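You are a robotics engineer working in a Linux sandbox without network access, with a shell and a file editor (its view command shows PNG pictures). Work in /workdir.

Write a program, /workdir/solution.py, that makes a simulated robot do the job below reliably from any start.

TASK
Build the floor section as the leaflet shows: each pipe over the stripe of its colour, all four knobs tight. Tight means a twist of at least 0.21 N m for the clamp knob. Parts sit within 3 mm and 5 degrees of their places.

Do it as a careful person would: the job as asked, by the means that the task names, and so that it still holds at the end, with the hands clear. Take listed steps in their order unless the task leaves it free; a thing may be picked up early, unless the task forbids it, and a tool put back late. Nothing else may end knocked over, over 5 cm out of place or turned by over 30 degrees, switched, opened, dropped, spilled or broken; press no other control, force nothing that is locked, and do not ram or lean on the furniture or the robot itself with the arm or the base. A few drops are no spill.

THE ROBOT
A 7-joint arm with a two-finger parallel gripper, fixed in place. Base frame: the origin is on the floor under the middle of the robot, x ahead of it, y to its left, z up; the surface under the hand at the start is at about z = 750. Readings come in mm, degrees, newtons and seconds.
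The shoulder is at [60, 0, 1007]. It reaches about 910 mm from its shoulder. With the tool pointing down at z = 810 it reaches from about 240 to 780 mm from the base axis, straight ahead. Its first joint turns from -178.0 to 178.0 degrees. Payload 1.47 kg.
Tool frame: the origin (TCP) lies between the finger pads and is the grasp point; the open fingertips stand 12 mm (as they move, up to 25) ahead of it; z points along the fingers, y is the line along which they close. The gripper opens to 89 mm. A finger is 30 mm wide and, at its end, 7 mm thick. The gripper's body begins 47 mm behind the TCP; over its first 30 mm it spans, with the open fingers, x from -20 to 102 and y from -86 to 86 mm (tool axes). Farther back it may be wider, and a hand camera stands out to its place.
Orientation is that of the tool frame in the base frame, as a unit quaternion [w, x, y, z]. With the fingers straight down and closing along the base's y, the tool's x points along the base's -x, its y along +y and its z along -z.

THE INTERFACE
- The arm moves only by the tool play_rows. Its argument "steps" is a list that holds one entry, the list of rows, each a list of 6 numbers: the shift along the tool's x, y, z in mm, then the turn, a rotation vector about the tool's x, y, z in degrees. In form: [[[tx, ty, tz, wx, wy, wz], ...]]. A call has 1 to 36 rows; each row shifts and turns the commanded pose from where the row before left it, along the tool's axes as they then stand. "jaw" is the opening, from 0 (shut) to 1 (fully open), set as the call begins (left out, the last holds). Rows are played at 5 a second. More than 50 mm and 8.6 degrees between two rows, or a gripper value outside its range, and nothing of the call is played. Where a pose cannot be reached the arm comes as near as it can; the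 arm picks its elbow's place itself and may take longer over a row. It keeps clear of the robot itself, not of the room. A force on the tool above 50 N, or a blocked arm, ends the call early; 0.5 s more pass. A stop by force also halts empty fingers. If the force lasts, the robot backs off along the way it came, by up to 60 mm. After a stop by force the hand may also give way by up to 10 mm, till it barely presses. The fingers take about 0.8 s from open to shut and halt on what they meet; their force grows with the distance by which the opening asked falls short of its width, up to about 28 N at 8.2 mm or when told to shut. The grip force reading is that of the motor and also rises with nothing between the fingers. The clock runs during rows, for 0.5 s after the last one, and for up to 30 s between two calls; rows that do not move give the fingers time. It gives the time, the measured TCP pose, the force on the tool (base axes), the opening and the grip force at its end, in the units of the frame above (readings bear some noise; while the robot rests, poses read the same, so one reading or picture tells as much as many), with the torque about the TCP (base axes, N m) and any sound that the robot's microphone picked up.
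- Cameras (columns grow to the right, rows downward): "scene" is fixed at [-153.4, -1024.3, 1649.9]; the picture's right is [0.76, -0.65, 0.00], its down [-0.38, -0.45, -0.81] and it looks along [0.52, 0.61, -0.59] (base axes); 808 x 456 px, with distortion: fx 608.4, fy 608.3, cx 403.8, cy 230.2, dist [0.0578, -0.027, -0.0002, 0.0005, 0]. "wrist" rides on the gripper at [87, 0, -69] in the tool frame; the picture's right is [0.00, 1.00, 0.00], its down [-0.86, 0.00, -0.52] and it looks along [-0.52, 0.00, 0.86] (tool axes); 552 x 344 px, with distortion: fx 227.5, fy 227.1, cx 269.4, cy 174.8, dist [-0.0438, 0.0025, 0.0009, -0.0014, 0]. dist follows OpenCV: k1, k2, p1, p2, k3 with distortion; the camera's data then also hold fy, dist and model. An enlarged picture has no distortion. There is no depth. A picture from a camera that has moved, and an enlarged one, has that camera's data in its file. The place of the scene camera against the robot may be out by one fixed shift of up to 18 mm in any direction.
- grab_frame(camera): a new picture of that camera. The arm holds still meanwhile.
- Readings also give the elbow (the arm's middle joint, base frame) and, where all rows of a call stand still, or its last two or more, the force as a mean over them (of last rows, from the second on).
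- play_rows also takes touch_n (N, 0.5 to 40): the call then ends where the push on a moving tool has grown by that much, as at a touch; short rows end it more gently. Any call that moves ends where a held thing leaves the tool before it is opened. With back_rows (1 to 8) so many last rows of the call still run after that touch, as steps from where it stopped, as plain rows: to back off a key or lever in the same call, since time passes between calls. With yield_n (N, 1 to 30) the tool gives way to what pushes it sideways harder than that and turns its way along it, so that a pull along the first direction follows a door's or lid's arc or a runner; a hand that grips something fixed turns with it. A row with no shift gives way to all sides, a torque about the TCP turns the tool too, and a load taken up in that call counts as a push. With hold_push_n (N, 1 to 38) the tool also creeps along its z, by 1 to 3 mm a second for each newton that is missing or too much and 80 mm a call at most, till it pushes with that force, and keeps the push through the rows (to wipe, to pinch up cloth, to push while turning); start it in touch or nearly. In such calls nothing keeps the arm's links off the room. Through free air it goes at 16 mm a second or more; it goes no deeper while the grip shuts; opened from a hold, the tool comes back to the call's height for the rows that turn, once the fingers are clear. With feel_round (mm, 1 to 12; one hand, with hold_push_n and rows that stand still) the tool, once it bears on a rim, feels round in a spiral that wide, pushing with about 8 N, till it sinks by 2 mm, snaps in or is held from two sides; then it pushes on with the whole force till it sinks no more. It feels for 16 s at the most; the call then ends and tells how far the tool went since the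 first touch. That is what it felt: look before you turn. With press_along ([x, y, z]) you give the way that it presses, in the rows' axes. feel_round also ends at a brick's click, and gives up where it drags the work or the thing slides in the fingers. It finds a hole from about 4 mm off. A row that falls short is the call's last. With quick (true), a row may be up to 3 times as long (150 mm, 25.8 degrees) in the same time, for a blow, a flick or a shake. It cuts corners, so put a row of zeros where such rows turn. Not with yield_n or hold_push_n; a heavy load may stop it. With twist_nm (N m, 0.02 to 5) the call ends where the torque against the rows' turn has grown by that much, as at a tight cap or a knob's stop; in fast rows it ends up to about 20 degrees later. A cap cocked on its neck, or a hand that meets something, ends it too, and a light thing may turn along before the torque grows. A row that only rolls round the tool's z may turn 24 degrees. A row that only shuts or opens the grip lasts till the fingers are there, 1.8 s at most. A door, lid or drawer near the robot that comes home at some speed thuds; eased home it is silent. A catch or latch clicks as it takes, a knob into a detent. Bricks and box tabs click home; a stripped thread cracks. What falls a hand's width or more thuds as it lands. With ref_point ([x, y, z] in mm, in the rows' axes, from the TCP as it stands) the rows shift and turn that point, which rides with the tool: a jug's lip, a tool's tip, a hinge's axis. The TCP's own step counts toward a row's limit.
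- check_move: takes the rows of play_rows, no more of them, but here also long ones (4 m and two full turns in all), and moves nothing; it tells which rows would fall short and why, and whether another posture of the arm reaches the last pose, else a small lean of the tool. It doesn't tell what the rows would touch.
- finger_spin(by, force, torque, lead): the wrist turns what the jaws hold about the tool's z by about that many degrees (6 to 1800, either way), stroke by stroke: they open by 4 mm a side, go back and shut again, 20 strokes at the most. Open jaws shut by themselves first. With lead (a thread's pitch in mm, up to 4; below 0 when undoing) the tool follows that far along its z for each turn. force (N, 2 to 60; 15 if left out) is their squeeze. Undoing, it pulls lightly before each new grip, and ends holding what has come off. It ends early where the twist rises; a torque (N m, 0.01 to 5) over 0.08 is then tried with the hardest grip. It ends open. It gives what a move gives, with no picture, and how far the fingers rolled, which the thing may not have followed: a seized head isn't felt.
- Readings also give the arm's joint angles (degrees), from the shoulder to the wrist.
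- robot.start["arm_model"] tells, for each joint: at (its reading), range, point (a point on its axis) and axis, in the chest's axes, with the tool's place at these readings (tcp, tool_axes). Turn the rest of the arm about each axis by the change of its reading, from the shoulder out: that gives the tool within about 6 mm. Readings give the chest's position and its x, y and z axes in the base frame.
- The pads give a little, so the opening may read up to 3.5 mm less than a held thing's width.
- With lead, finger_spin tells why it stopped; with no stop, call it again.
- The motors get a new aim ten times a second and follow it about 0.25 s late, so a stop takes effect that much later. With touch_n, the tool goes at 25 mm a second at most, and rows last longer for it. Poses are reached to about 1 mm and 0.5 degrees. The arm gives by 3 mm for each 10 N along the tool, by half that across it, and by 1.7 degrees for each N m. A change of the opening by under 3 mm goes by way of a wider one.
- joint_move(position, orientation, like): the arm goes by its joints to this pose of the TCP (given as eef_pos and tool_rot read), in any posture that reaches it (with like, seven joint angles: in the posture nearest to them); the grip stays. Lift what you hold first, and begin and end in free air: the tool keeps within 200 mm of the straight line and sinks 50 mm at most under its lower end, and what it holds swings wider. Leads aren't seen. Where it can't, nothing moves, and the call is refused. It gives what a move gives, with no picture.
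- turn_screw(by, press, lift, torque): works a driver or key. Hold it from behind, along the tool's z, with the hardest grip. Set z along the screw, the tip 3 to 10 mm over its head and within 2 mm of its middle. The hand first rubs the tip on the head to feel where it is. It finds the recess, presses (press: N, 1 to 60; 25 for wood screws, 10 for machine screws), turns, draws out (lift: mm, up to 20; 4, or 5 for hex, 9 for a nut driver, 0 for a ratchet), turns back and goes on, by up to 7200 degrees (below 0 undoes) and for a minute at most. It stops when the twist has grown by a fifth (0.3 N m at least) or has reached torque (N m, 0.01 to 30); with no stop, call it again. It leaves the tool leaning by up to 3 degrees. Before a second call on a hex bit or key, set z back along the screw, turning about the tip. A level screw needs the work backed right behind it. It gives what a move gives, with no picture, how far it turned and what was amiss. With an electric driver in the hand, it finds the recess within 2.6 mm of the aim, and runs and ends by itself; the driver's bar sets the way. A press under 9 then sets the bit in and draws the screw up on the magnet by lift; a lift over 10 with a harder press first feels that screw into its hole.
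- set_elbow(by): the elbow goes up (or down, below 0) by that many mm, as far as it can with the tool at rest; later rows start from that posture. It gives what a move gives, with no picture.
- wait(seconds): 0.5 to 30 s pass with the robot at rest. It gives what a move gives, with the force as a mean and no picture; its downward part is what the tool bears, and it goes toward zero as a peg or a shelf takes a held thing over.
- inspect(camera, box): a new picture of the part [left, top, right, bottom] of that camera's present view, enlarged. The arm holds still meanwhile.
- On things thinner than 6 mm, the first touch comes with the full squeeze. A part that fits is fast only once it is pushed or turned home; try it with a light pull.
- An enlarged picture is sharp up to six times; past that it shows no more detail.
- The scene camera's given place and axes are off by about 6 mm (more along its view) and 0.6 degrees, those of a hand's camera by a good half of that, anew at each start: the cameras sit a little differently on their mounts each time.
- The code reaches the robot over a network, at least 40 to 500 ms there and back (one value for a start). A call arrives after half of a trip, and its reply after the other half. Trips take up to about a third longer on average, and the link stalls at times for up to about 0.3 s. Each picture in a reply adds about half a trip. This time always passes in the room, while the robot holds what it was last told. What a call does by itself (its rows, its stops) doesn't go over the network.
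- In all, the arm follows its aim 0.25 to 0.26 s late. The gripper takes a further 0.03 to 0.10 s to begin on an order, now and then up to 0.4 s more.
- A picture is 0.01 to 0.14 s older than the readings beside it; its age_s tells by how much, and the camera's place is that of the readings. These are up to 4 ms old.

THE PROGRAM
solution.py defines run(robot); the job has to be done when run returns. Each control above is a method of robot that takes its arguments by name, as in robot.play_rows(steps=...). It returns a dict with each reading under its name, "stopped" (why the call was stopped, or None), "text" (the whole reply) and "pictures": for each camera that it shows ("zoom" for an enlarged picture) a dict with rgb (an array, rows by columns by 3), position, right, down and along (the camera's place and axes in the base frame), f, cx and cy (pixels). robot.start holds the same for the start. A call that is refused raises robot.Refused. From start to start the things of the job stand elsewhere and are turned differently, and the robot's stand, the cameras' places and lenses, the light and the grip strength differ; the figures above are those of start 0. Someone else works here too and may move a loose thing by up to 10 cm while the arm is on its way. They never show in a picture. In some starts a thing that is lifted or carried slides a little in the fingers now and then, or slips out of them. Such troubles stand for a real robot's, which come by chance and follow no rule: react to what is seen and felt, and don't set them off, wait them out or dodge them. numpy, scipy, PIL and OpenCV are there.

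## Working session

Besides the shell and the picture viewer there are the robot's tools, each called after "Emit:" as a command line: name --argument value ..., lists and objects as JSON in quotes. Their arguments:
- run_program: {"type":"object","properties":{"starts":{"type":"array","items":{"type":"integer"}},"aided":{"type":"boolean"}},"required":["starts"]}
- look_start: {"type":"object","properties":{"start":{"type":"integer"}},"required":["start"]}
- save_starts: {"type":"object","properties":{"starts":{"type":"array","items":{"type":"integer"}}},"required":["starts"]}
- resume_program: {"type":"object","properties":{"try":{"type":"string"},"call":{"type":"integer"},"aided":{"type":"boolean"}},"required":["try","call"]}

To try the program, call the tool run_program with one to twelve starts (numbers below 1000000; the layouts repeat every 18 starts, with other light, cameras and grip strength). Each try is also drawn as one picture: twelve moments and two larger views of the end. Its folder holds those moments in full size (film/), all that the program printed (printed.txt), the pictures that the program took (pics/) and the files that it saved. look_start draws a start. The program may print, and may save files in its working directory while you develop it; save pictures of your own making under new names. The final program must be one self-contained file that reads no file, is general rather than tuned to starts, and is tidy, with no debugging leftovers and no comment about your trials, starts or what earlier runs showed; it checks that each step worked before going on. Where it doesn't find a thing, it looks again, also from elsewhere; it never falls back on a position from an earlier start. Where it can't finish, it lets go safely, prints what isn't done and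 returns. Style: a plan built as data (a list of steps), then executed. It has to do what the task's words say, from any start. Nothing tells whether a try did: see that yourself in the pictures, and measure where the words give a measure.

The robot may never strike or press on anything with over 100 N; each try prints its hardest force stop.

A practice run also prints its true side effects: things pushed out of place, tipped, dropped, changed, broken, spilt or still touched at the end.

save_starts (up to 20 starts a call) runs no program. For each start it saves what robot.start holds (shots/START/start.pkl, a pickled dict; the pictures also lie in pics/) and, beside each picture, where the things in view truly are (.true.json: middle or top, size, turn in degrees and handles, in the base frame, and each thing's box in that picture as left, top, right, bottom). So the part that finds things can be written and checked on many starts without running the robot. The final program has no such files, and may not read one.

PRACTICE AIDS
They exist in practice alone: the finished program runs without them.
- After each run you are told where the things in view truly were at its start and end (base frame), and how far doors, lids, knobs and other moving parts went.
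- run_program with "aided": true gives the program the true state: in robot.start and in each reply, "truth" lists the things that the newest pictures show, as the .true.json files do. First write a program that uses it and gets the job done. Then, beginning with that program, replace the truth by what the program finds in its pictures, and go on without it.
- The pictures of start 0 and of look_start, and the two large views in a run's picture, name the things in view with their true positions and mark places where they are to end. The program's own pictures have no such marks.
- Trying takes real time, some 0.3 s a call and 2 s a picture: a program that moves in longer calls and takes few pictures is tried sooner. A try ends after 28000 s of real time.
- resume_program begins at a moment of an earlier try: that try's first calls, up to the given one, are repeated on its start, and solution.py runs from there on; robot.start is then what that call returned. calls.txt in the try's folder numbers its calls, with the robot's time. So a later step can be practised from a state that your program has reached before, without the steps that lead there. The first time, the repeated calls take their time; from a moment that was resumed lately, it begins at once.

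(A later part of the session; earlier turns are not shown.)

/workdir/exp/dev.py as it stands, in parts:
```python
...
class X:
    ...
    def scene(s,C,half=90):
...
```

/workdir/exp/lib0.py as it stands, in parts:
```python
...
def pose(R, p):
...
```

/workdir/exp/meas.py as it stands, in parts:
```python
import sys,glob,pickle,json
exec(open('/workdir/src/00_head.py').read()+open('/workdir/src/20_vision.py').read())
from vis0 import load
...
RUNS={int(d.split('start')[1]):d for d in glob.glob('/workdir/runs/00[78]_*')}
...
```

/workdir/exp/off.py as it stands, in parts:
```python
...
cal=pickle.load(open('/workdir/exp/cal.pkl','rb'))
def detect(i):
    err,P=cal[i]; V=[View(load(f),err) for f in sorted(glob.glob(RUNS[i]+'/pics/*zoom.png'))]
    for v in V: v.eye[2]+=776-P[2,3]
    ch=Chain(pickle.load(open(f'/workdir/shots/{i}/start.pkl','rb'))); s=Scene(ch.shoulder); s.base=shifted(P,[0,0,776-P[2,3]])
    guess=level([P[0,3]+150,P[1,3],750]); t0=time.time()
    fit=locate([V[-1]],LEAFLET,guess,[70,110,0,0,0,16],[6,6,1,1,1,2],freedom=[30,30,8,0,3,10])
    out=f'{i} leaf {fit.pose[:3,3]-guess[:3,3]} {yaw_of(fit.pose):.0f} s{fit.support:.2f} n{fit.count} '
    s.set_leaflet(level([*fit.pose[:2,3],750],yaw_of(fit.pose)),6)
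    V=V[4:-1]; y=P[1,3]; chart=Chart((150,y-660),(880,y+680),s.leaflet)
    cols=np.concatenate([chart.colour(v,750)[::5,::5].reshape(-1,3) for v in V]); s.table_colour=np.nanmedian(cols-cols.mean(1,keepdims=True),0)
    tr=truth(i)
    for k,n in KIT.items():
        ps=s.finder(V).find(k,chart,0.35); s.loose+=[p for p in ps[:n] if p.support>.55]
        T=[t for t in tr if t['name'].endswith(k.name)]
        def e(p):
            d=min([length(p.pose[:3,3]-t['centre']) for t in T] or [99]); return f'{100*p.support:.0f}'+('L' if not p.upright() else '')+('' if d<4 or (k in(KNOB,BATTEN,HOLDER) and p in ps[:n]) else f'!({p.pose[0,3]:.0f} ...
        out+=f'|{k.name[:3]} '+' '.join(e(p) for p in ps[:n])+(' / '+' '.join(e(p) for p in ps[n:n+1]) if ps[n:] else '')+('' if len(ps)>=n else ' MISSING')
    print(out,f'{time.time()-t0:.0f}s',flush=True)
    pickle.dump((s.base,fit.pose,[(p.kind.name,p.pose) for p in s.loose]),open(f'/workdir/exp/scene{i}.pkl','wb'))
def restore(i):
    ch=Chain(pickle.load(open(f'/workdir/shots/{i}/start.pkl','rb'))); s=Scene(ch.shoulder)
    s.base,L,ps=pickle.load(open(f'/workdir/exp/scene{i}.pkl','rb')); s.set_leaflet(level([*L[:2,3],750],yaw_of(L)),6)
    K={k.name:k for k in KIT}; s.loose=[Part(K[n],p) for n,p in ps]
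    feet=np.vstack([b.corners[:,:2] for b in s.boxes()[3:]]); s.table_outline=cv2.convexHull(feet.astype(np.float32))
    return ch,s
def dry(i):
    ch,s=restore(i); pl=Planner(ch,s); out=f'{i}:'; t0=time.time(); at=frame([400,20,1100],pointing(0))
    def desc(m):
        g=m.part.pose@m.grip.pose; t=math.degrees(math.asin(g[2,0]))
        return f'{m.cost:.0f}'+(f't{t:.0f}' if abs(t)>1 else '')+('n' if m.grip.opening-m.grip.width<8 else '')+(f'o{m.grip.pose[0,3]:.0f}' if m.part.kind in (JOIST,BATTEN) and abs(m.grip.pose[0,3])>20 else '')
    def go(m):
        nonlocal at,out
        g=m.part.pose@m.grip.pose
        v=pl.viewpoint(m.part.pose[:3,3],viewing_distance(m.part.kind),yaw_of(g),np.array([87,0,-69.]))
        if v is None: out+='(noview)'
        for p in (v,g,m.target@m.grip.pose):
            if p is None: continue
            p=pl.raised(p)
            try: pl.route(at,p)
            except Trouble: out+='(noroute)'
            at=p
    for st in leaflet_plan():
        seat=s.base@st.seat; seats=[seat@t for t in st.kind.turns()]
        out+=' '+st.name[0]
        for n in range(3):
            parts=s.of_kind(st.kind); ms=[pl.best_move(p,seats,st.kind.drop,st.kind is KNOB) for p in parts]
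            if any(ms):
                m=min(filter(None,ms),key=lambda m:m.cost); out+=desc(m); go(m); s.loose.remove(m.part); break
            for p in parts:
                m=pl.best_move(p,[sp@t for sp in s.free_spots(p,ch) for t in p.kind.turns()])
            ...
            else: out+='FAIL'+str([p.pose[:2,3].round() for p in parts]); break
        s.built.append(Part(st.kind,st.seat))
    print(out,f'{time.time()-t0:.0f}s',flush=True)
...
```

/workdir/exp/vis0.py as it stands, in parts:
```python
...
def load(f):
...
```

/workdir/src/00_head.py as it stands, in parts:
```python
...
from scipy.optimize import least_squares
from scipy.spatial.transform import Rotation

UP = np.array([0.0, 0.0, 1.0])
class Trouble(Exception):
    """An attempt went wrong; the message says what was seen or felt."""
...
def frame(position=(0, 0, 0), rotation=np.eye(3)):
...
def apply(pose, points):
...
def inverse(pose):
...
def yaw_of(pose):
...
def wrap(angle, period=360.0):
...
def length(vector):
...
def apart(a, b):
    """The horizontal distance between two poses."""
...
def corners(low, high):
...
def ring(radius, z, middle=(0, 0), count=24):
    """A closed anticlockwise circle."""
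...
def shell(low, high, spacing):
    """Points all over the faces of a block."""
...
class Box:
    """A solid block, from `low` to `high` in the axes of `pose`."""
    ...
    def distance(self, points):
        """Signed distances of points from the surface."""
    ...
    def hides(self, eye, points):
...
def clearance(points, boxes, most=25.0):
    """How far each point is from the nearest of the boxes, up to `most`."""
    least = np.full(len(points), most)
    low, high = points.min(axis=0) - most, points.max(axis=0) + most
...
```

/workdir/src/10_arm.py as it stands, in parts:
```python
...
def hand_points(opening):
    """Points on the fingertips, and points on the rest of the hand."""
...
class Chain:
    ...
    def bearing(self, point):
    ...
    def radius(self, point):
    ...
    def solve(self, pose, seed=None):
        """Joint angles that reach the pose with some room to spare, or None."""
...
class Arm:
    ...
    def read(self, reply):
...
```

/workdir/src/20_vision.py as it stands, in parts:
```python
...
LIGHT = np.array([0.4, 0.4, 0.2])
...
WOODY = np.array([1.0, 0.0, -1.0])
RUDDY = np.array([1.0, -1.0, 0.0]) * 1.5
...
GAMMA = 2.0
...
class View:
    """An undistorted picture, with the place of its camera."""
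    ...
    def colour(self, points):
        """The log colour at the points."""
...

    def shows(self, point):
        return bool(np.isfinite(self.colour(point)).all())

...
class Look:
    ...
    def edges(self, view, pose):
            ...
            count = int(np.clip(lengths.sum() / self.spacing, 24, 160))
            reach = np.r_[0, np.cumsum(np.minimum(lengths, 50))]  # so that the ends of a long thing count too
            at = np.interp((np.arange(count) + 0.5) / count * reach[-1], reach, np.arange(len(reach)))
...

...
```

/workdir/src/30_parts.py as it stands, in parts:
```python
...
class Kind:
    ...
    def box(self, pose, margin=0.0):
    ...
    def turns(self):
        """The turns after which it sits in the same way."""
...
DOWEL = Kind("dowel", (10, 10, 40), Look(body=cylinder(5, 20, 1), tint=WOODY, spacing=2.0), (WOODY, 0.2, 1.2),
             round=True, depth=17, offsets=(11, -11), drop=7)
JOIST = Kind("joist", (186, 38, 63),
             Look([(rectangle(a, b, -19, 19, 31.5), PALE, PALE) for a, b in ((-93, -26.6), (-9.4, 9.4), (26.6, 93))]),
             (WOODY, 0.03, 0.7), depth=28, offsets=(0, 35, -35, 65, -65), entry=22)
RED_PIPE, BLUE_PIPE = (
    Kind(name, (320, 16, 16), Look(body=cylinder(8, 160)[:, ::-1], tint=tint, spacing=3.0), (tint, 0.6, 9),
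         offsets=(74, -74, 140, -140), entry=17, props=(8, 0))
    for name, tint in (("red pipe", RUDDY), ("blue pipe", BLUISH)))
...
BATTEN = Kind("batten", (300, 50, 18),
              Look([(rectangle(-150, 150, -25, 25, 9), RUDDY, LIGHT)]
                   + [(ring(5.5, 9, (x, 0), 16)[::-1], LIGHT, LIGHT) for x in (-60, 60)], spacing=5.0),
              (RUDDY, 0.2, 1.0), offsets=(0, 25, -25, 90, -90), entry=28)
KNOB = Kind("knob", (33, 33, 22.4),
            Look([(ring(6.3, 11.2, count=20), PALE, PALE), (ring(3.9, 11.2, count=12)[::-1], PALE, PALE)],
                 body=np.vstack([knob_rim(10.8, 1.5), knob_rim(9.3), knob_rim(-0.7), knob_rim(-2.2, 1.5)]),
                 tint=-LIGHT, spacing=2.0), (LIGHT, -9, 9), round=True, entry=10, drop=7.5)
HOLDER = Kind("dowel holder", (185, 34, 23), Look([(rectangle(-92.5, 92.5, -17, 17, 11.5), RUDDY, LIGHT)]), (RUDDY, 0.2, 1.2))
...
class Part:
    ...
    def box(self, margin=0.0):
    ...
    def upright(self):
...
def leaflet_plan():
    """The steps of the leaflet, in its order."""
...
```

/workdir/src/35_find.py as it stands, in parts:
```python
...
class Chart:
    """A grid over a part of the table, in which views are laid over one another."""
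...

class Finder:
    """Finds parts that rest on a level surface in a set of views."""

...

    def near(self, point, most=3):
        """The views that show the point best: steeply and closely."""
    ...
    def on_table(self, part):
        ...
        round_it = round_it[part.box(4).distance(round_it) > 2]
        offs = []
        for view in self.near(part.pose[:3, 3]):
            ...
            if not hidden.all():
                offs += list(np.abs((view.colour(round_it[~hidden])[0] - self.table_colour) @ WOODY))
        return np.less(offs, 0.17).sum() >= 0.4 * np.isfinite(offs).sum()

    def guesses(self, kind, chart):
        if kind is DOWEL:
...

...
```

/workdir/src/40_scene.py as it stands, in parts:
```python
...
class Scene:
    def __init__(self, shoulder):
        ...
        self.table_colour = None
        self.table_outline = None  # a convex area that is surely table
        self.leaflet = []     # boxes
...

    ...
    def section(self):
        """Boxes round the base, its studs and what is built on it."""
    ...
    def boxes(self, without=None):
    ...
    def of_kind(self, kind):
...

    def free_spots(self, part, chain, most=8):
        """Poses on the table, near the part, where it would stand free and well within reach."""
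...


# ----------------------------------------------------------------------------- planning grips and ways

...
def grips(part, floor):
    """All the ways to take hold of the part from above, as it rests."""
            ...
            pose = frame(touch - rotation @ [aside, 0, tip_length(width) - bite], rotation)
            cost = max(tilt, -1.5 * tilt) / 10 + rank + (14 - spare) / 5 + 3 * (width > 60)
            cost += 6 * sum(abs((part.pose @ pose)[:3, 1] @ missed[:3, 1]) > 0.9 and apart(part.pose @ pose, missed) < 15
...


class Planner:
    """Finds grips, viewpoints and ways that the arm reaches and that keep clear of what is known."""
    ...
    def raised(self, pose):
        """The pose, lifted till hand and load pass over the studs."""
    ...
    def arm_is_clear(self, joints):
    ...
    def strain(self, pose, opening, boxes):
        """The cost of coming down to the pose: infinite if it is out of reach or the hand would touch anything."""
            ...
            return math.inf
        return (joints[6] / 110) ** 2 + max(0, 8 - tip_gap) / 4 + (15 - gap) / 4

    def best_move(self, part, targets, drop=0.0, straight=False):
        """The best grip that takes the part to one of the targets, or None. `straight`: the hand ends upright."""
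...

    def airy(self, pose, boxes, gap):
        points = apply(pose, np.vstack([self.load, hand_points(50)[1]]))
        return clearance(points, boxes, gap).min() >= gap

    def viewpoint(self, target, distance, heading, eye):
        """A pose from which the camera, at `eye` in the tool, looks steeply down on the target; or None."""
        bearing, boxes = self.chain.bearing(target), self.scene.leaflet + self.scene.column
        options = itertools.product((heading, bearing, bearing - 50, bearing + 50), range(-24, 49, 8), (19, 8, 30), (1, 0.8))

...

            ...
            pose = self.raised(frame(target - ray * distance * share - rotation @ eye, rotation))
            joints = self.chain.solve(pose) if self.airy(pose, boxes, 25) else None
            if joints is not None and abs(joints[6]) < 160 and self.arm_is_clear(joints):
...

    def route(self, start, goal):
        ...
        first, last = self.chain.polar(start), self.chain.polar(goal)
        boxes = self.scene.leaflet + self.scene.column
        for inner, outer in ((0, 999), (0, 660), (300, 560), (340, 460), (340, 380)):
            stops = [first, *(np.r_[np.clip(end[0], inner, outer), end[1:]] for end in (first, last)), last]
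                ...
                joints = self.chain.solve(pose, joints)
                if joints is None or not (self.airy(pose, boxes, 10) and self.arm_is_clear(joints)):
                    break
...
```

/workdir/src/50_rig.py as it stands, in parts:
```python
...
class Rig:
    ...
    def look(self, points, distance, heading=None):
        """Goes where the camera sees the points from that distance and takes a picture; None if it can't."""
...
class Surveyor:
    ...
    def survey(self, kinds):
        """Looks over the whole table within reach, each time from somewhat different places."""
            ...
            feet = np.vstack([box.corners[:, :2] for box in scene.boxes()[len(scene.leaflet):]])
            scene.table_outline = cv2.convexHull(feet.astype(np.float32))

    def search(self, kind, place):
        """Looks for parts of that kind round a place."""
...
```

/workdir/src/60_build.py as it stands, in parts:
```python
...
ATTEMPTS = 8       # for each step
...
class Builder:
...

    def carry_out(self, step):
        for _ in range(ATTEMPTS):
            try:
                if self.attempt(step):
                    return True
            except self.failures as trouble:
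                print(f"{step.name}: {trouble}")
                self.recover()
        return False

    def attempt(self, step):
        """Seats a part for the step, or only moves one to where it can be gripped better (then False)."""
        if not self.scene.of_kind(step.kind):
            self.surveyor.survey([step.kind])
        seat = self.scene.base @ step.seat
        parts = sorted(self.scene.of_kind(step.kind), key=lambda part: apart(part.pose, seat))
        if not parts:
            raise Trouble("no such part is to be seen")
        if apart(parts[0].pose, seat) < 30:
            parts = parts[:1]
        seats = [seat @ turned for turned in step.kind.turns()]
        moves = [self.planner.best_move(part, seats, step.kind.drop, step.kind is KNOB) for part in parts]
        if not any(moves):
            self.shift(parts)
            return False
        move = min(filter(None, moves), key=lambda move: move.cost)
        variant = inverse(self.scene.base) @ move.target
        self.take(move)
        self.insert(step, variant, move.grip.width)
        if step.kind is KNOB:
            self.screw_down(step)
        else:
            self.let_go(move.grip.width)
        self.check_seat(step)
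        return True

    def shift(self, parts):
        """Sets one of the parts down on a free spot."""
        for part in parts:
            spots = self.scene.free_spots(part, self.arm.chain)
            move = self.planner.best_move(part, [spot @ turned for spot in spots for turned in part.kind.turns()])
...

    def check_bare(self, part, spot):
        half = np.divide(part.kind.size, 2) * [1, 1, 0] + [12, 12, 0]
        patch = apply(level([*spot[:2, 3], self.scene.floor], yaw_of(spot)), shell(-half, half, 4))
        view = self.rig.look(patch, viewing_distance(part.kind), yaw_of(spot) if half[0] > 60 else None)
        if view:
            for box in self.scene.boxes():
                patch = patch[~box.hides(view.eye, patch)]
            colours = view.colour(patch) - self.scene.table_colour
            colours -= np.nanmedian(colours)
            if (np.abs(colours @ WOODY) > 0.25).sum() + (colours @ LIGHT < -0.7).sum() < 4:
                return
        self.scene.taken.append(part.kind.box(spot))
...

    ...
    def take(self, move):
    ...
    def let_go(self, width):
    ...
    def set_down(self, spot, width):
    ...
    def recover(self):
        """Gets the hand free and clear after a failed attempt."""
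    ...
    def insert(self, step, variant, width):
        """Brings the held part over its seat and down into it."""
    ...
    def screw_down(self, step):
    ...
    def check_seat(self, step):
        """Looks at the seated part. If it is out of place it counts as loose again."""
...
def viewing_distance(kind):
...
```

View /workdir/pics/m.png

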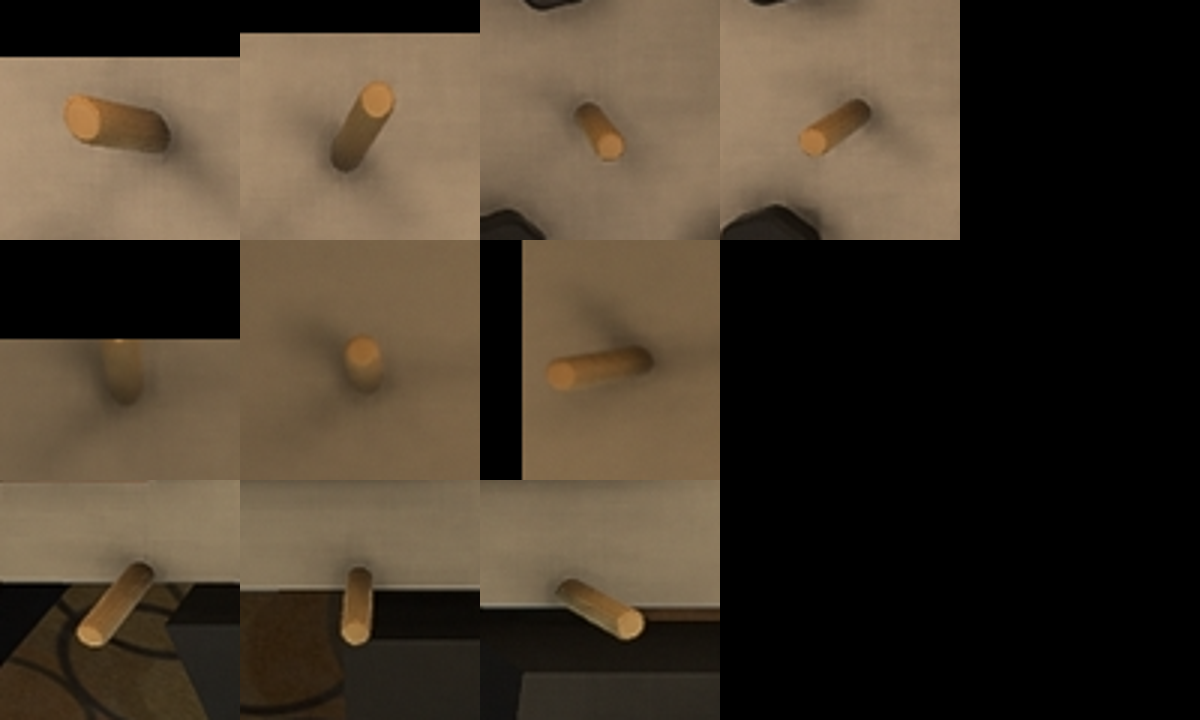

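```bash
cd /workdir && export OMP_NUM_THREADS=1 OPENBLAS_NUM_THREADS=1; sed -i "s/out=f'{i} leaf {fit.pose\[:3,3\]-guess\[:3,3\]} {yaw_of(fit.pose):.0f} s{fit.support:.2f} n{fit.count} '/out=f'{i} '/; s/if d<4 or/if d<5.5 or/" exp/off.py; (python3 exp/off.py detect 0 1 2 3 4 5 6 7 > /tmp/a.txt 2>&1 & python3 exp/off.py detect 8 9 10 11 14 15 16 > /tmp/b.txt 2>&1; wait); cat /tmp/a.txt /tmp/b.txt | sed 's/|joi.*|red/red/; s/|gua.*|kno[^|]*//'
```

```text
Traceback (most recent call last):
  File "/workdir/exp/off.py", line 63, in <module>
    for i in [int(a) for a in sys.argv[2:]] or sorted(RUNS): globals()[sys.argv[1]](i)
                                                             ~~~~~~~~~~~~~~~~~~~~~~^^^
  File "/workdir/exp/off.py", line 20, in detect
    ps=s.finder(V).find(k,chart,0.35); s.loose+=[p for p in ps[:n] if p.support>.55]
  File "<string>", line 817, in find
  File "<string>", line 754, in on_table
TypeError: 'numpy.float64' object is not iterable
Traceback (most recent call last):
  File "/workdir/exp/off.py", line 63, in <module>
    for i in [int(a) for a in sys.argv[2:]] or sorted(RUNS): globals()[sys.argv[1]](i)
                                                             ~~~~~~~~~~~~~~~~~~~~~~^^^
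  File "/workdir/exp/off.py", line 20, in detect
    ps=s.finder(V).find(k,chart,0.35); s.loose+=[p for p in ps[:n] if p.support>.55]
  File "<string>", line 817, in find
  File "<string>", line 754, in on_table
TypeError: 'numpy.float64' object is not iterable
```

```bash
cd /workdir && export OMP_NUM_THREADS=1 OPENBLAS_NUM_THREADS=1; (timeout 550 python3 exp/off.py dry 0 1 2 3 4 5 6 7 > /tmp/a.txt 2>&1 & timeout 550 python3 exp/off.py dry 8 9 10 11 14 15 16 > /tmp/b.txt 2>&1; wait); cat /tmp/a.txt /tmp/b.txt
```

```text
0: d0 d0 d1 d0 d2t20 d9t50 j0 j0 j0 r3t-10 b4t-10 g2 g2 g[S7t30 [ 646. -545.]>[ 500. -460.]]2 b2 b5o90 k0 k0 k0 k0 17s
1: d0 d0 d0 d1 d1 d2t-10 j0 j0 j0 r3 b4 g2 g2 g[S3t20 [ 665. -425.]>[ 280. -500.]]2 b2 b6o90 k0 k0 k[S3t-10 [352.  33.]>[360. 160.]]0 k[S3t-20 [205.  58.]>[360. 160.]]0 28s
2: d0 d0 d1 d0 d0 d0 j1 j1 j0 r3t-10 b4 g2 g2 g[S2t20 [ 732. -342.]>[ 480. -380.]]2 b2 b6o-90 k0 k0 k4 k[S2t20 [602. 522.]>[520. 440.]]0 15s
3: d0 d0 d1 d1 d1 d2 j0 j0 j1t10 r3t-10 b4 g2 g2 g2 b2 b6o90 k0 k0 k0 k0 14s
4: d0 d0 d1 d0 d0 d0 j0 j3 j0 r3t-20 b7t-10 g2 g2 g2 b2 b6o-25 k0 k0 k0 k0 12s
5: d0 d0 d0 d4 d1 d10t60 j0 j0 j0 r3t-10 b4t-10 g2 g[S4t30 [ 732. -267.]>[ 520. -360.]]2 g[S1t10 [ 657. -398.]>[ 560. -380.]]2 b2 b2 k0 k0 k0 k[S4t30 [743. 419.]>[560. 300.]]0 30s
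6: d0 d0 d1 d0 d0 d2t-10 j0 j0 jFAIL[array([466., 237.])] r3t-10 b5t-10 g2 g2 g4 b2 b2 k0 k0 k0 k[S1t10 [642. 411.]>[500. 460.]]0 22s
7: d0 d0 d1 d0 d0 d1 j1 j0 j3t20 r3t-10 b6 g2 g2 g[S5t10 [ 722. -273.]>[ 500. -400.]](noroute)2 b3 b10t-30o-96 k0 k0 k0 k3 20s
8: d0 d0 d1 d1 d1 d9t50 j0 j0 j0 r3t-10 b4t-10 g4 g4 g[S1t10 [ 683. -394.]>[ 400. -540.]]2 b2 b4o25 k0 k0 k0 k0 20s
9: d0 d0 d1 d1 d3t30 d5t20 j0 j2 j0 r2 b5 g2 g2 g2 b1 b5o90 k0 k0 k0 k1 15s
10: d0 d0 d1 d1 d1t10 d9t50 j0 j3t20 j4t30 r3 b4 g2 g2 g[S1t10 [ 748. -265.]>[ 520. -340.]]2 b1 b2 k0 k0 k0 k0 18s
11: d0 d0 d1 d0 d0 d9t50 j0 j0 j0 r3 b4 g2 g2 g[S4t10 [ 780. -164.]>[ 680. -140.]]3 b2 b5o90 k0 k0 k0 k[S1t10 [478. 591.]>[520. 440.]]0 18s
14: d0 d0 d1 d0 d1 dFAIL[array([ 260., -126.])] j0 j0 j0 r4t-10 b4t-10 g2 g2 g[S1t10 [ 552. -529.]>[ 440. -480.]]2 b3 b4o25 k0 k0 k0 k0 14s
15: d0 d0 d1 d1 d1t10 d10t50 j0 j1 j0 r[S3 [244.  74.]>[480. 340.]]2 b[S3 [292.  80.]>[440. 320.]]4 g2 g2 g2 b2 b6o90 k0 k0 k0 k0 24s
16: d0 d0 d1 d0 d1 dFAIL[array([359., 251.])] j0 j1 j2 r3t-10 b4 g2 g2 g[S5t20 [ 713. -394.]>[ 540. -400.]]2 b2 b6o-90 k0 k0 k0 k0 13s
```

```bash
cd /workdir && export OMP_NUM_THREADS=1 OPENBLAS_NUM_THREADS=1; sed -i 's/view.colour(round_it\[~hidden\])\[0\]/view.colour(round_it[~hidden])/' src/35_find.py; (python3 exp/off.py detect 0 1 2 3 4 5 6 7 > /tmp/a.txt 2>&1 & python3 exp/off.py detect 8 9 10 11 14 15 16 > /tmp/b.txt 2>&1; wait); cat /tmp/a.txt /tmp/b.txt | sed 's/|joi.*|red/red/; s/|gua.*|kno[^|]*//'
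```

```text
0 red 82|blu 93|dow  MISSING|dow 100 100 100 98 87 84 / 56L!(373,-116) 50s
1 red 96|blu 89|dow 72|dow 97 89 88 86 84 74 / 68!(169,437) 45s
2 red 71|blu 61|dow 56|dow 88 87!(168,612) 86 84 83 81L!(271,-24) / 78 47s
3 red 89|blu 66|dow 66|dow 98 88 81 78 72 71L!(185,-548) / 64L!(185,-464) 48s
4 red 73|blu 77|dow 50|dow 93 92 89 89 87 83 / 51L!(274,24) 45s
5 red 88|blu 88|dow  MISSING|dow 91 90 90 89 88 75 / 48L!(366,3) 50s
6 red 95|blu 91|dow 69|dow 92 91 91 90 90 79 / 67L!(188,-528) 52s
7 red 87|blu 81|dow 71|dow 98 89 82 82 80 68 / 65L!(186,433) 55s
8 red 84|blu 95|dow 58 / 55!(312,-110)|dow 94 88 86 84 83 73 / 70!(183,455) 48s
9 red 59|blu 76|dow 75|dow 100 98 97 92 89 86 / 77!(164,697) 46s
10 red 91|blu 82|dow 62|dow 89 84 79 77 77 74L!(140,-473) / 58L!(134,527) 49s
11 red 80|blu 85|dow 67 / 55!(322,76)|dow 97 92 88 71 69 66L!(485,-489) / 65 48s
14 red 76|blu 81|dow  MISSING|dow 97 95 87 83 74 73L!(260,-126) / 68!(168,500) 45s
15 red 89|blu 83|dow 88 / 54!(267,368)|dow 99 97 90 80 68 67L!(186,-508) / 66L!(186,492) 47s
16 red 84|blu 83|dow 77|dow 100 95 87 85L 84 82 / 63L!(329,-18) 55s
```

```bash
cd /workdir && cat > /tmp/t.py <<'E'
import sys; sys.argv=['x']; sys.path.insert(0,'/workdir/exp')
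from off import *
def why(pl,pose,opening,boxes):
    tips,rest=(apply(pose,p) for p in hand_points(opening)); j=pl.chain.solve(pose)
    return f'low {tips[:,2].min()-750:.1f} {rest[:,2].min()-750:.0f} ik {j is not None} {j is not None and pl.chain.solve(pl.raised(pose),j) is not None} arm {j is not None and pl.arm_is_clear(j)} gaps '+str([round(min(clearance(p+UP*r,boxes,15).min() for r in (0,20,45,90)),1) for p in (tips,rest)])
ch,s=restore(0); pl=Planner(ch,s); p=max(s.of_kind(DOWEL),key=lambda p:p.pose[0,3])
for g in grips(p,750):
    T=p.pose@g.pose
    if abs(yaw_of(T)-30)<1 and g.opening>20 and T[2,0]>0.2: print(g.cost,why(pl,T,g.opening,s.boxes(p)+[p.box(-3)]))
ch,s=restore(6); pl=Planner(ch,s); p=min(s.of_kind(JOIST),key=lambda p:length(p.pose[:2,3]-[466,237])); print(p.pose,s.base)
print([(q.kind.name,q.pose[:3,3].round(),round(yaw_of(q.pose))) for q in s.loose if apart(q.pose,p.pose)<140])
s.loose=[q for q in s.loose if q.kind not in (DOWEL,JOIST)]
for g in sorted(grips(p,750),key=lambda g:g.cost)[:4]: print(g.cost,why(pl,p.pose@g.pose,g.opening,s.boxes(p)+[p.box(-3)]))
ch,s=restore(16); pl=Planner(ch,s); p=[p for p in s.of_kind(DOWEL) if not p.upright()][0]; s.loose=[q for q in s.loose if q.kind is not DOWEL]
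for g in grips(p,750):
    T=p.pose@g.pose
    if g.opening>20 and (T[2,0]>0.8 or T[2,0]<-.45): print(g.cost,round(yaw_of(T)),why(pl,T,g.opening,s.boxes(p)+[p.box(-3)]))
E
python3 /tmp/t.py
```

```text
2.0 low 19.9 54 ik True True arm True gaps [np.int64(9), np.int64(10)]
3.0 low 19.1 49 ik True True arm True gaps [np.int64(9), np.int64(3)]
4.0 low 18.1 44 ik True True arm True gaps [np.int64(9), np.int64(-1)]
5.0 low 17.1 38 ik True True arm True gaps [np.int64(9), np.int64(-9)]
6.0 low 16.6 29 ik True True arm True gaps [np.int64(9), np.int64(-18)]
[[  1.   -0.    0.  466.1]
 [  0.    1.    0.  236.6]
 [  0.    0.    1.  780.8]
 [  0.    0.    0.    1. ]] [[  0.    1.    0.  475. ]
 [ -1.    0.    0.   41.2]
 [  0.    0.    1.  776. ]
 [  0.    0.    0.    1. ]]
[('joist', array([466., 237., 781.]), 1), ('joist', array([464., 318., 780.]), 10)]
0.0 low 36.1 75 ik True True arm True gaps [np.int64(9), np.int64(15)]
0.0 low 36.1 75 ik True True arm True gaps [np.int64(9), np.int64(15)]
1.0 low 36.1 75 ik True True arm True gaps [np.int64(9), np.int64(15)]
1.0 low 34.6 72 ik True True arm True gaps [np.int64(9), np.int64(15)]
4.5 141 low 3.2 23 ik True True arm True gaps [np.int64(-3), np.int64(10)]
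5.9 141 low 2.3 23 ik True True arm True gaps [np.int64(-2), np.int64(9)]
6.0 141 low 1.5 13 ik True True arm True gaps [np.int64(-1), np.int64(-11)]
7.4 141 low 1.0 13 ik True True arm True gaps [np.int64(-1), np.int64(-11)]
4.5 -39 low 3.2 23 ik True True arm True gaps [np.int64(-8), np.int64(-2)]
5.9 -39 low 2.3 23 ik True True arm True gaps [np.int64(-6), np.int64(-2)]
6.0 -39 low 1.5 13 ik True True arm True gaps [np.int64(-10), np.int64(-5)]
7.4 -39 low 1.0 13 ik True True arm True gaps [np.int64(-9), np.int64(-6)]
4.5 51 low 1.5 24 ik True True arm True gaps [np.int64(5), np.int64(-18)]
5.5 51 low 1.5 24 ik True True arm True gaps [np.int64(-6), np.int64(-18)]
6.0 51 low 0.5 13 ik True True arm True gaps [np.int64(-2), np.int64(-6)]
7.0 51 low 0.5 13 ik False False arm False gaps [np.int64(-8), np.int64(-6)]
4.5 -129 low 1.5 24 ik False False arm False gaps [np.int64(-3), np.int64(6)]
5.5 -129 low 1.5 24 ik False False arm False gaps [np.int64(7), np.int64(0)]
6.0 -129 low 0.5 13 ik False False arm False gaps [np.int64(-2), np.int64(-18)]
7.0 -129 low 0.5 13 ik False False arm False gaps [np.int64(9), np.int64(-18)]
```

```bash
cd /workdir && python3 - <<'E'
def sub(f,old,new):
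    s=open(f).read(); assert old in s,(f,old); open(f,'w').write(s.replace(old,new))
sub('src/00_head.py','np.full(len(points), most)','np.full(len(points), float(most))')
sub('src/20_vision.py','np.minimum(lengths, 50))]','np.minimum(lengths, 0.14 * lengths.sum()))]')
E
cat > /tmp/t.py <<'E'
import sys; sys.argv=['x']; sys.path.insert(0,'/workdir/exp')
from off import *
for i,ps in ((2,[(168,612),(271,-24)]),(3,[(185,-548)]),(9,[(164,697)]),(10,[(140,-473)]),(11,[(485,-489),(656,583)]),(14,[(196,208),(168,500),(260,-126)]),(16,[])):
    ch,s=restore(i); err,P=cal[i]; V=[View(load(f),err) for f in sorted(glob.glob(RUNS[i]+'/pics/*zoom.png'))[4:-1]]
    y=P[1,3]; chart=Chart((150,y-660),(880,y+680),s.leaflet)
    cols=np.concatenate([chart.colour(v,750)[::5,::5].reshape(-1,3) for v in V]); tc=np.nanmedian(cols-cols.mean(1,keepdims=True),0)
    F=Finder(V,tc); out=f'{i} '
    for xy in ps+[None]+[p.pose[:2,3] for p in s.loose if p.kind in (DOWEL,KNOB)][2:8]:
        if xy is None: out+=' || '; continue
        R=ring(12 if len(out)<60 else 22,750,xy); L=[];W=[];U=[]
        for v in F.near(np.array([*xy,760.])):
            ref=np.nanpercentile(np.log(v.image[::4,::4])@LIGHT/2,70); c=v.colour(R); L+=list(c@LIGHT-ref); W+=list((c-tc)@WOODY); U+=list((c-tc)@RUDDY)
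        out+=f'({np.nanmedian(L):.2f} {np.nanmedian(W):.2f} {np.nanmedian(U):.2f}) '
    print(out)
E
python3 /tmp/t.py; python3 exp/off.py dry 0 6 7
```

```text
2 (-1.74 0.17 0.14) (-0.53 0.01 0.02)  || (-1.04 -0.10 -0.05) (-0.30 -0.04 -0.02) (-0.11 0.01 0.01) (-1.32 0.14 0.11) (-0.06 0.00 -0.00) (-0.14 0.02 0.01) 
3 (-0.85 0.07 0.11)  || (-0.99 -0.01 -0.01) (-1.01 -0.04 -0.01) (-0.06 0.02 0.01) (-0.05 -0.03 -0.02) (-0.16 0.02 -0.00) (-0.15 -0.01 -0.00) 
9 (-1.59 0.16 0.12)  || (-0.93 -0.05 -0.04) (-0.78 -0.03 -0.01) (-0.05 0.00 0.00) (-0.12 0.00 0.01) (-0.05 0.00 0.00) (-0.06 -0.00 -0.00) 
10 (-0.97 0.20 0.15)  || (-1.04 -0.06 -0.04) (-1.04 -0.11 -0.06) (-0.02 -0.01 -0.01) (-0.07 -0.00 -0.00) (-0.12 -0.00 -0.01) (-0.07 -0.03 -0.01) 
11 (-0.77 0.22 0.14) (-0.13 0.01 0.01)  || (-1.11 -0.07 -0.04) (-0.32 0.00 -0.00) (-0.02 0.01 0.01) (-0.04 0.03 0.01) (-0.09 -0.00 -0.00) (-0.06 0.01 0.00) 
14 (-0.18 -0.02 0.00) (-1.45 0.23 0.17) (-0.60 0.00 0.03)  || (-0.21 -0.03 -0.02) (-0.24 -0.04 -0.02) (-0.09 -0.01 -0.00) (-0.07 -0.03 -0.01) (-0.05 -0.02 -0.01) (-0.30 0.01 0.01) 
16  || (-1.07 -0.04 -0.01) (-1.02 -0.05 -0.02) (-0.17 0.02 0.01) (-0.07 0.01 0.00) (-0.09 0.01 0.01) (-0.19 0.01 0.01) 
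0: d0 d0 d1 d0 d1 d3t20 j0 j0 j0 r3t-10 b4t-10 g2 g2 g[S6t30 [ 646. -545.]>[400. -60.]]6 b1 b5o90 k0 k0 k0 k0 14s
6: d0 d0 d1 d0 d0 d2t-10 j0 j0 jFAIL[array([466., 237.])] r3t-10 b4t-10 g2 g2 g3t10 b2 b2 k0 k0 k0 k[S1t10 [642. 411.]>[500. 460.]]0 21s
7: d0 d0 d1 d0 d0 d1 j1 j0 j3t20 r3t-10 b5 g2 g2 g[S5t10 [ 722. -273.]>[ 500. -400.]](noroute)2 b3 b10t-30o-96 k0 k0 k0 k3 19s
```

```bash
cd /workdir && python3 - <<'E'
def sub(f,old,new):
    s=open(f).read(); assert old in s,(f,old); open(f,'w').write(s.replace(old,new))
s=open('src/35_find.py').read()
a=s.index('        offs = []'); b=s.index('    def guesses(')
s=s[:a]+'''        colours = [np.zeros((0, 3))]
        for view in self.near(part.pose[:3, 3]):
            hidden = np.any([box.hides(view.eye, round_it) for box in [*self.screens, part.box(1)]], axis=0)
            if not hidden.all():
                colours.append(view.colour(round_it[~hidden]) - view.brightness() - self.table_colour)
        return table_like(np.vstack(colours)) >= 0.4

'''+s[b:]
s=s.replace('''class Finder:''','''def table_like(colours):
    """The share of the colours, given against the table's, that could be the table in light or shade."""
    colours = colours[np.isfinite(colours[:, 0])]
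    return np.mean((np.abs(colours @ WOODY) < 0.16) & (colours @ LIGHT > -0.65)) if len(colours) else 1.0


class Finder:''')
open('src/35_find.py','w').write(s)
sub('src/20_vision.py','''    def shows(self''','''    def brightness(self):
        return np.nanpercentile(np.log(self.image[::4, ::4]) @ LIGHT, 70) / GAMMA

    def shows(self''')
sub('src/40_scene.py','''            cost = max(tilt, -1.5 * tilt) / 10 + rank''','''            cost = max(tilt, -1.5 * tilt) / 10 + (tilt != 0) + rank''')
sub('src/40_scene.py','''max(0, 8 - tip_gap) / 4 + (15 - gap) / 4''','''max(0, 6 - tip_gap) / 3 + max(0, 12 - gap) / 4''')
sub('src/50_rig.py','''            scene.table_outline = cv2.convexHull(feet.astype(np.float32))
''','''            scene.table_outline = cv2.convexHull(feet.astype(np.float32))
            scene.taken += [part.box(20) for part in scene.of_kind(RED_PIPE) + scene.of_kind(BLUE_PIPE)]  # their rest
''')
sub('src/60_build.py','''            colours = view.colour(patch) - self.scene.table_colour
            colours -= np.nanmedian(colours)
            if (np.abs(colours @ WOODY) > 0.25).sum() + (colours @ LIGHT < -0.7).sum() < 4:
''','''            if table_like(view.colour(patch) - view.brightness() - self.scene.table_colour) > 0.97:
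''')
sub('exp/off.py','''    return ch,s''','''    s.taken+=[p.box(20) for p in s.loose if 'pipe' in p.kind.name]
    return ch,s''')
E
cat > /tmp/t.py <<'E'
import sys; sys.argv=['x']; sys.path.insert(0,'/workdir/exp')
from off import *
def why(pl,pose,opening,boxes):
    tips,rest=(apply(pose,p) for p in hand_points(opening)); j=pl.chain.solve(pose)
    return f'low {tips[:,2].min()-750:.1f} {rest[:,2].min()-750:.0f} ik {j} {j is not None and pl.chain.solve(pl.raised(pose),j) is not None} arm {j is not None and pl.arm_is_clear(j)} gaps '+str([float(round(min(clearance(p+UP*r,boxes,15).min() for r in (0,20,45,90)),1)) for p in (tips,rest)])
ch,s=restore(6); pl=Planner(ch,s); plan=leaflet_plan()
s.built=[Part(st.kind,st.seat) for st in plan[:8]]
p=s.of_kind(JOIST)[0]
for q in s.of_kind(JOIST):
  for g in sorted(grips(q,750),key=lambda g:g.cost)[:2]:
    print(why(pl,s.base@plan[8].seat@g.pose,44,s.boxes(q)))
print([(q.kind.name,q.pose[:3,3].round()) for q in s.loose if apart(q.pose,s.base@plan[8].seat)<140])
ch,s=restore(7); pl=Planner(ch,s); s.built=[Part(st.kind,st.seat) for st in plan[:14]]; s.loose=[q for q in s.loose if q.kind in (BATTEN,KNOB)]
print(s.base[:3,3],yaw_of(s.base),[(q.pose[:3,3],yaw_of(q.pose)) for q in s.of_kind(BATTEN)], s.leaflet[0].corners[:4])
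for q in s.of_kind(BATTEN):
  for g in sorted(grips(q,750),key=lambda g:g.cost):
    if abs(g.pose[2,0])<.01 and g.pose[0,0]>0: print(g.pose[0,3],g.opening,why(pl,q.pose@g.pose,g.opening,s.boxes(q))[-25:])
E
python3 /tmp/t.py
```

```text
low 61.6 101 ik [-11.4   3.6  -0.  136.8   0.   39.6 -12.1] True arm True gaps [15.0, 15.0]
low 61.6 101 ik [-11.4   3.6  -0.  136.8   0.   39.6 167.9] True arm True gaps [15.0, 15.0]
low 61.6 101 ik [-11.4   3.6  -0.  136.8   0.   39.6 -12.1] True arm True gaps [15.0, 15.0]
low 61.6 101 ik [-11.4   3.6  -0.  136.8   0.   39.6 167.9] True arm True gaps [15.0, 15.0]
low 61.6 101 ik [-11.4   3.6  -0.  136.8   0.   39.6 -12.1] True arm True gaps [15.0, 15.0]
low 61.6 101 ik [-11.4   3.6  -0.  136.8   0.   39.6 167.9] True arm True gaps [15.0, 15.0]
[]
[434.4 -11.7 776. ] -90.86711329096578 [(array([ 415.7, -204.8,  757.7]), 0.0062074044596476564), (array([ 365. , -278.7,  758.2]), 2.6429319883819633)] [[ 605.2 -201.6  753. ]
 [ 758.2 -201.7 1018. ]
 [ 605.7  230.4  753. ]
 [ 758.7  230.3 1018. ]]
0.0 64 m True gaps [-7.4, -16.4]
25.0 64 m True gaps [-7.4, -16.8]
0.0 57 m True gaps [-6.3, -16.9]
-25.0 64 m True gaps [-2.0, -16.1]
25.0 57 m True gaps [-6.3, -16.5]
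90.0 64 m True gaps [-3.7, -17.7]
-25.0 57 rm True gaps [0.3, -17.3]
-90.0 64 arm True gaps [1.4, -0.7]
90.0 57 m True gaps [-0.2, -15.5]
-90.0 57 arm True gaps [2.9, -0.7]
0.0 64 arm True gaps [4.4, 15.0]
25.0 64 arm True gaps [3.6, 15.0]
0.0 57 arm True gaps [6.8, 15.0]
-25.0 64 arm True gaps [5.2, 15.0]
25.0 57 arm True gaps [5.7, 15.0]
90.0 64 arm True gaps [3.1, 15.0]
-25.0 57 arm True gaps [7.9, 15.0]
-90.0 64 arm True gaps [7.8, 15.0]
90.0 57 arm True gaps [2.9, 15.0]
-90.0 57 rm True gaps [10.8, 15.0]
```

```bash
cd /workdir && python3 - <<'E'
def sub(f,old,new):
    s=open(f).read(); assert old in s,(f,old); open(f,'w').write(s.replace(old,new))
f='src/40_scene.py'
sub(f,'''    def airy(self, pose, boxes, gap):
        points = apply(pose, np.vstack([self.load, hand_points(50)[1]]))
        return clearance(points, boxes, gap).min() >= gap
''','''    def hemmed_in(self, part, boxes):
        """Whether the boxes leave no plain grip on the part."""
        return all(self.strain(part.pose @ grip.pose, grip.opening, boxes) > 4
                   for grip in grips(part, self.scene.floor) if grip.cost < 2.5)

    def way_round(self, part, goals, drop=0.0):
        """A move to a free spot: upright, or else as the part rests now if it can go on from there."""
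        spots = self.scene.free_spots(part, self.chain, np.eye(3), 45)
        upright = [spot @ turned for spot in spots for turned in part.kind.turns()]
        move = self.best_move(part, upright)
        if move or part.upright():
            return move
        now = part.pose
        for spot in self.scene.free_spots(part, self.chain, now[:3, :3], 100, 24):
            move = self.best_move(part, [spot])
            part.pose = spot
            onward = move and (self.best_move(part, goals, drop) or self.best_move(part, upright))
            part.pose = now
            if onward:
                return move
        return None

    def air(self, pose):
        """How far hand and load are from the tall things."""
        points = apply(pose, np.vstack([self.load, hand_points(50)[1]]))
        return clearance(points, self.scene.leaflet + self.scene.column).min()
''')
sub(f,'''        bearing, boxes = self.chain.bearing(target), self.scene.leaflet + self.scene.column
''','''        bearing = self.chain.bearing(target)
''')
sub(f,'self.airy(pose, boxes, 25)','self.air(pose) > 20')
sub(f,'''        boxes = self.scene.leaflet + self.scene.column
        for inner''','''        gap = min(12, self.air(start) - 2, self.air(goal) - 2)
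        for inner''')
sub(f,'not (self.airy(pose, boxes, 10) and self.arm_is_clear(joints))','self.air(pose) < gap or not self.arm_is_clear(joints)')
s=open(f).read()
a=s.index('    def free_spots'); b=s.index('# ----------------------------------------------------------------------------- planning')
s=s[:a]+'''    def free_spots(self, part, chain, rest, room, most=8):
        """Poses on the table near the part, turned as `rest` but for their yaw, with about so much room all round."""
        boxes = self.boxes(part) + self.taken + self.column + [Box(self.base, (-190, -115, -30), (190, 115, 0))]
        half = np.divide(part.kind.size, 2)
        outline = shell(-half, half, 20) @ rest.T
        places = [np.array([x, y, self.floor - outline[:, 2].min()]) for x in range(200, 800, 20) for y in range(-600, 700, 20)]
        places = sorted((place for place in places if 280 < chain.radius(place) < 660),
                        key=lambda place: length(place - part.pose[:3, 3]))
        yaws = [0] if part.kind.round and abs(rest[2, 2]) > 0.9 else range(0, 180, 15)
        spots = []
        for gap in (room, room * 0.7, room * 0.5):
            for place in np.array(places)[clearance(np.array(places), boxes, gap) >= gap]:
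                for pose in (level(place, yaw) for yaw in yaws):
                    points = apply(pose, outline)
                    if (not any(apart(pose, spot) < 50 and abs(wrap(yaw_of(pose) - yaw_of(spot), 180)) < 40 for spot in spots)
                            and apart(pose, part.pose) > 20 and self.surely_table(points)
                            and clearance(points, boxes, gap).min() >= gap):
                        spots.append(pose)
                if len(spots) >= most:
                    return [spot @ frame(rotation=rest) for spot in spots]
        return [spot @ frame(rotation=rest) for spot in spots]

    def surely_table(self, points):
        return bool((points[:, :2] @ self.table_outline[:, :2].T + self.table_outline[:, 2] < 0).all())


'''+s[b:]
s=s.replace("self.table_outline = None  # a convex area that is surely table","self.table_outline = None  # the lines round a convex area that is surely table")
open(f,'w').write(s)
sub('src/00_head.py','from scipy.spatial.transform','from scipy.spatial import ConvexHull\nfrom scipy.spatial.transform')
sub('src/50_rig.py','cv2.convexHull(feet.astype(np.float32))','ConvexHull(feet).equations')
sub('exp/off.py','cv2.convexHull(feet.astype(np.float32))','ConvexHull(feet).equations')
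f='src/60_build.py'
s=open(f).read()
a=s.index('    def carry_out'); b=s.index('    def check_bare')
s=s[:a]+'''    def carry_out(self, step):
        self.make_room(step)
        for _ in range(ATTEMPTS):
            try:
                if self.attempt(step):
                    return True
            except self.failures as trouble:
                print(f"{step.name}: {trouble}")
                self.recover()
        return False

    def make_room(self, step):
        """Moves aside the parts that would be hemmed in once this step is done."""
        scene, planner = self.scene, self.planner
        coming = step.kind.box(scene.base @ step.seat)
        for part in list(scene.loose):
            if (part.kind not in (step.kind, HOLDER) and coming.distance(part.box().corners).min() < 200
                    and planner.hemmed_in(part, scene.section() + [coming]) and not planner.hemmed_in(part, scene.section())):
                try:
                    self.shift([part], [])
                except self.failures as trouble:
                    print(f"making room for {step.name}: {trouble}")
                    self.recover()

    def attempt(self, step):
        """Seats a part for the step, or only moves one to where it can be gripped better (then False)."""
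        if not self.scene.of_kind(step.kind):
            self.surveyor.survey([step.kind])
        seat = self.scene.base @ step.seat
        parts = sorted(self.scene.of_kind(step.kind), key=lambda part: apart(part.pose, self.scene.base))
        parts = [part for part in parts if apart(part.pose, seat) < 30] or parts
        if not parts:
            raise Trouble("no such part is to be seen")
        seats, moves = [seat @ turned for turned in step.kind.turns()], []
        for part in parts:
            moves += filter(None, [self.planner.best_move(part, seats, step.kind.drop, step.kind is KNOB)])
            if moves and moves[-1].cost < 4:
                break
        if not moves:
            self.shift(parts, seats)
            return False
        move = min(moves, key=lambda move: move.cost)
        variant = inverse(self.scene.base) @ move.target
        self.take(move)
        self.insert(step, variant, move.grip.width)
        if step.kind is KNOB:
            self.screw_down(step)
        else:
            self.let_go(move.grip.width)
        self.check_seat(step)
        return True

    def shift(self, parts, goals):
        """Sets one of the parts down on a free spot."""
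        for part in parts:
            move = self.planner.way_round(part, goals, part.kind.drop)
            if move:
                self.check_bare(part, move.target)
                self.take(move)
                self.set_down(move.target, move.grip.width)
                return
        raise Trouble("the hand can't get at the part")

'''+s[b:]
s=s.replace('''        half = np.divide(part.kind.size, 2) * [1, 1, 0] + [12, 12, 0]
        patch = apply(level([*spot[:2, 3], self.scene.floor], yaw_of(spot)), shell(-half, half, 4))
        view = self.rig.look(patch, viewing_distance(part.kind), yaw_of(spot) if half[0] > 60 else None)
''','''        half = np.divide(part.kind.size, 2) + 10
        patch = apply(spot, shell(-half, half, 4)) * [1, 1, 0] + UP * self.scene.floor
        view = self.rig.look(patch, 1.3 * viewing_distance(part.kind))
''')
open(f,'w').write(s)
s=open('exp/off.py').read()
a=s.index('    for st in leaflet_plan()'); b=s.index('        s.built.append')
s=s[:a]+'''    def shift(parts,goals,tag):
        nonlocal out
        for p in parts:
            m=pl.way_round(p,goals,p.kind.drop)
            if m: out+=f'[{tag}{desc(m)} {p.pose[:2,3].round()}>{m.target[:2,3]}]'.replace('.',''); go(m); p.pose=m.target; return True
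        out+='FAIL'+tag+str([p.pose[:2,3].round() for p in parts])
    for st in leaflet_plan():
        seat=s.base@st.seat; seats=[seat@t for t in st.kind.turns()]
        out+=' '+st.name[0]; coming=st.kind.box(seat)
        for p in list(s.loose):
            if p.kind not in (st.kind,HOLDER) and coming.distance(p.box().corners).min()<200 and pl.hemmed_in(p,s.section()+[coming]) and not pl.hemmed_in(p,s.section()): shift([p],[],'room-'+p.kind.name[:3])
        for n in range(4):
            parts=sorted(s.of_kind(st.kind),key=lambda p:apart(p.pose,s.base)); ms=[]
            for p in parts:
                ms+=filter(None,[pl.best_move(p,seats,st.kind.drop,st.kind is KNOB)])
                if ms and ms[-1].cost<4: break
            if ms:
                m=min(ms,key=lambda m:m.cost); out+=desc(m); go(m); s.loose.remove(m.part); break
            if not shift(parts,seats,'S'): break
'''+s[b:]
open('exp/off.py','w').write(s)
E
export OMP_NUM_THREADS=1 OPENBLAS_NUM_THREADS=1; (python3 exp/off.py detect 0 1 2 3 4 5 6 7 > /tmp/a.txt 2>&1 & python3 exp/off.py detect 8 9 10 11 14 15 16 > /tmp/b.txt 2>&1; wait); cat /tmp/a.txt /tmp/b.txt | sed 's/|gua.*|kno[^|]*//'
```

```text
0 |joi 92 78 78|bat 97 88|red 85|blu 95|dow  MISSING|dow 100 100 99 98 86 81 / 48L!(767,-639) 50s
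1 |joi 83 80 70 / 45!(286,-37)|bat 93 90|red 96|blu 91|dow 72|dow 97 88 86 84 81 70 / 53L!(187,-533) 43s
2 |joi 91 88 60|bat 98 92|red 69|blu 58|dow 56|dow 86 86 84 81 78 64 / 60L!(271,24) 47s
3 |joi 88 87 68|bat 89 74|red 92|blu 65|dow 66|dow 100 88 78 76 69 63L!(186,585) / 57L!(185,-548) 49s
4 |joi 80 79 MISSING|bat 100 89|red 70|blu 79|dow 50|dow 94 93 88 87 86 86 / 44L!(309,154) 46s
5 |joi 88 74 72|bat 99 89|red 89|blu 88|dow  MISSING|dow 90 89 89 88 88 73 / 40L!(367,0) 47s
6 |joi 90 83 83|bat 98 93|red 95|blu 91|dow 69|dow 92 91 90 88 88 73 / 57L!(188,-528) 48s
7 |joi 88 86 82 / 40!(465,-208)|bat 90 85|red 87|blu 78|dow 71|dow 96 90 81 80 73 63 / 56L!(186,433) 44s
8 |joi 94 83 75|bat 93 88|red 90|blu 92|dow 58 / 55!(312,-110)|dow 94 87 86 83 82 78 / 45L!(670,-687) 48s
9 |joi 80 68 41!(453,-52)|bat 91 80|red 64|blu 85!(318,164)|dow 75|dow 100 97 97 86 84 84 / 55L!(184,666) 43s
10 |joi 90 76 72|bat 99 98|red 91|blu 85|dow 62|dow 88 85 79 73 71 69 / 38!(286,431) 48s
11 |joi 78 71 MISSING|bat 91 87|red 78|blu 87|dow 67 / 55!(322,76)|dow 95 92 90 71 71 67 / 41L!(235,135) 50s
14 |joi 87 73 70|bat 79 73|red 78|blu 81|dow  MISSING|dow 97 95 87 82 71 57 / 54L!(185,-471) 46s
15 |joi 85 85 MISSING|bat 90 82|red 89|blu 84|dow 88 / 54!(267,368)|dow 100 97 88 80 72 61L!(186,-507) / 60 44s
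16 |joi 79 50!(653,293) MISSING|bat 88 82|red 83|blu 80|dow 77|dow 100 95 92L 88 84 79 / 51L!(235,-413) 51s
```

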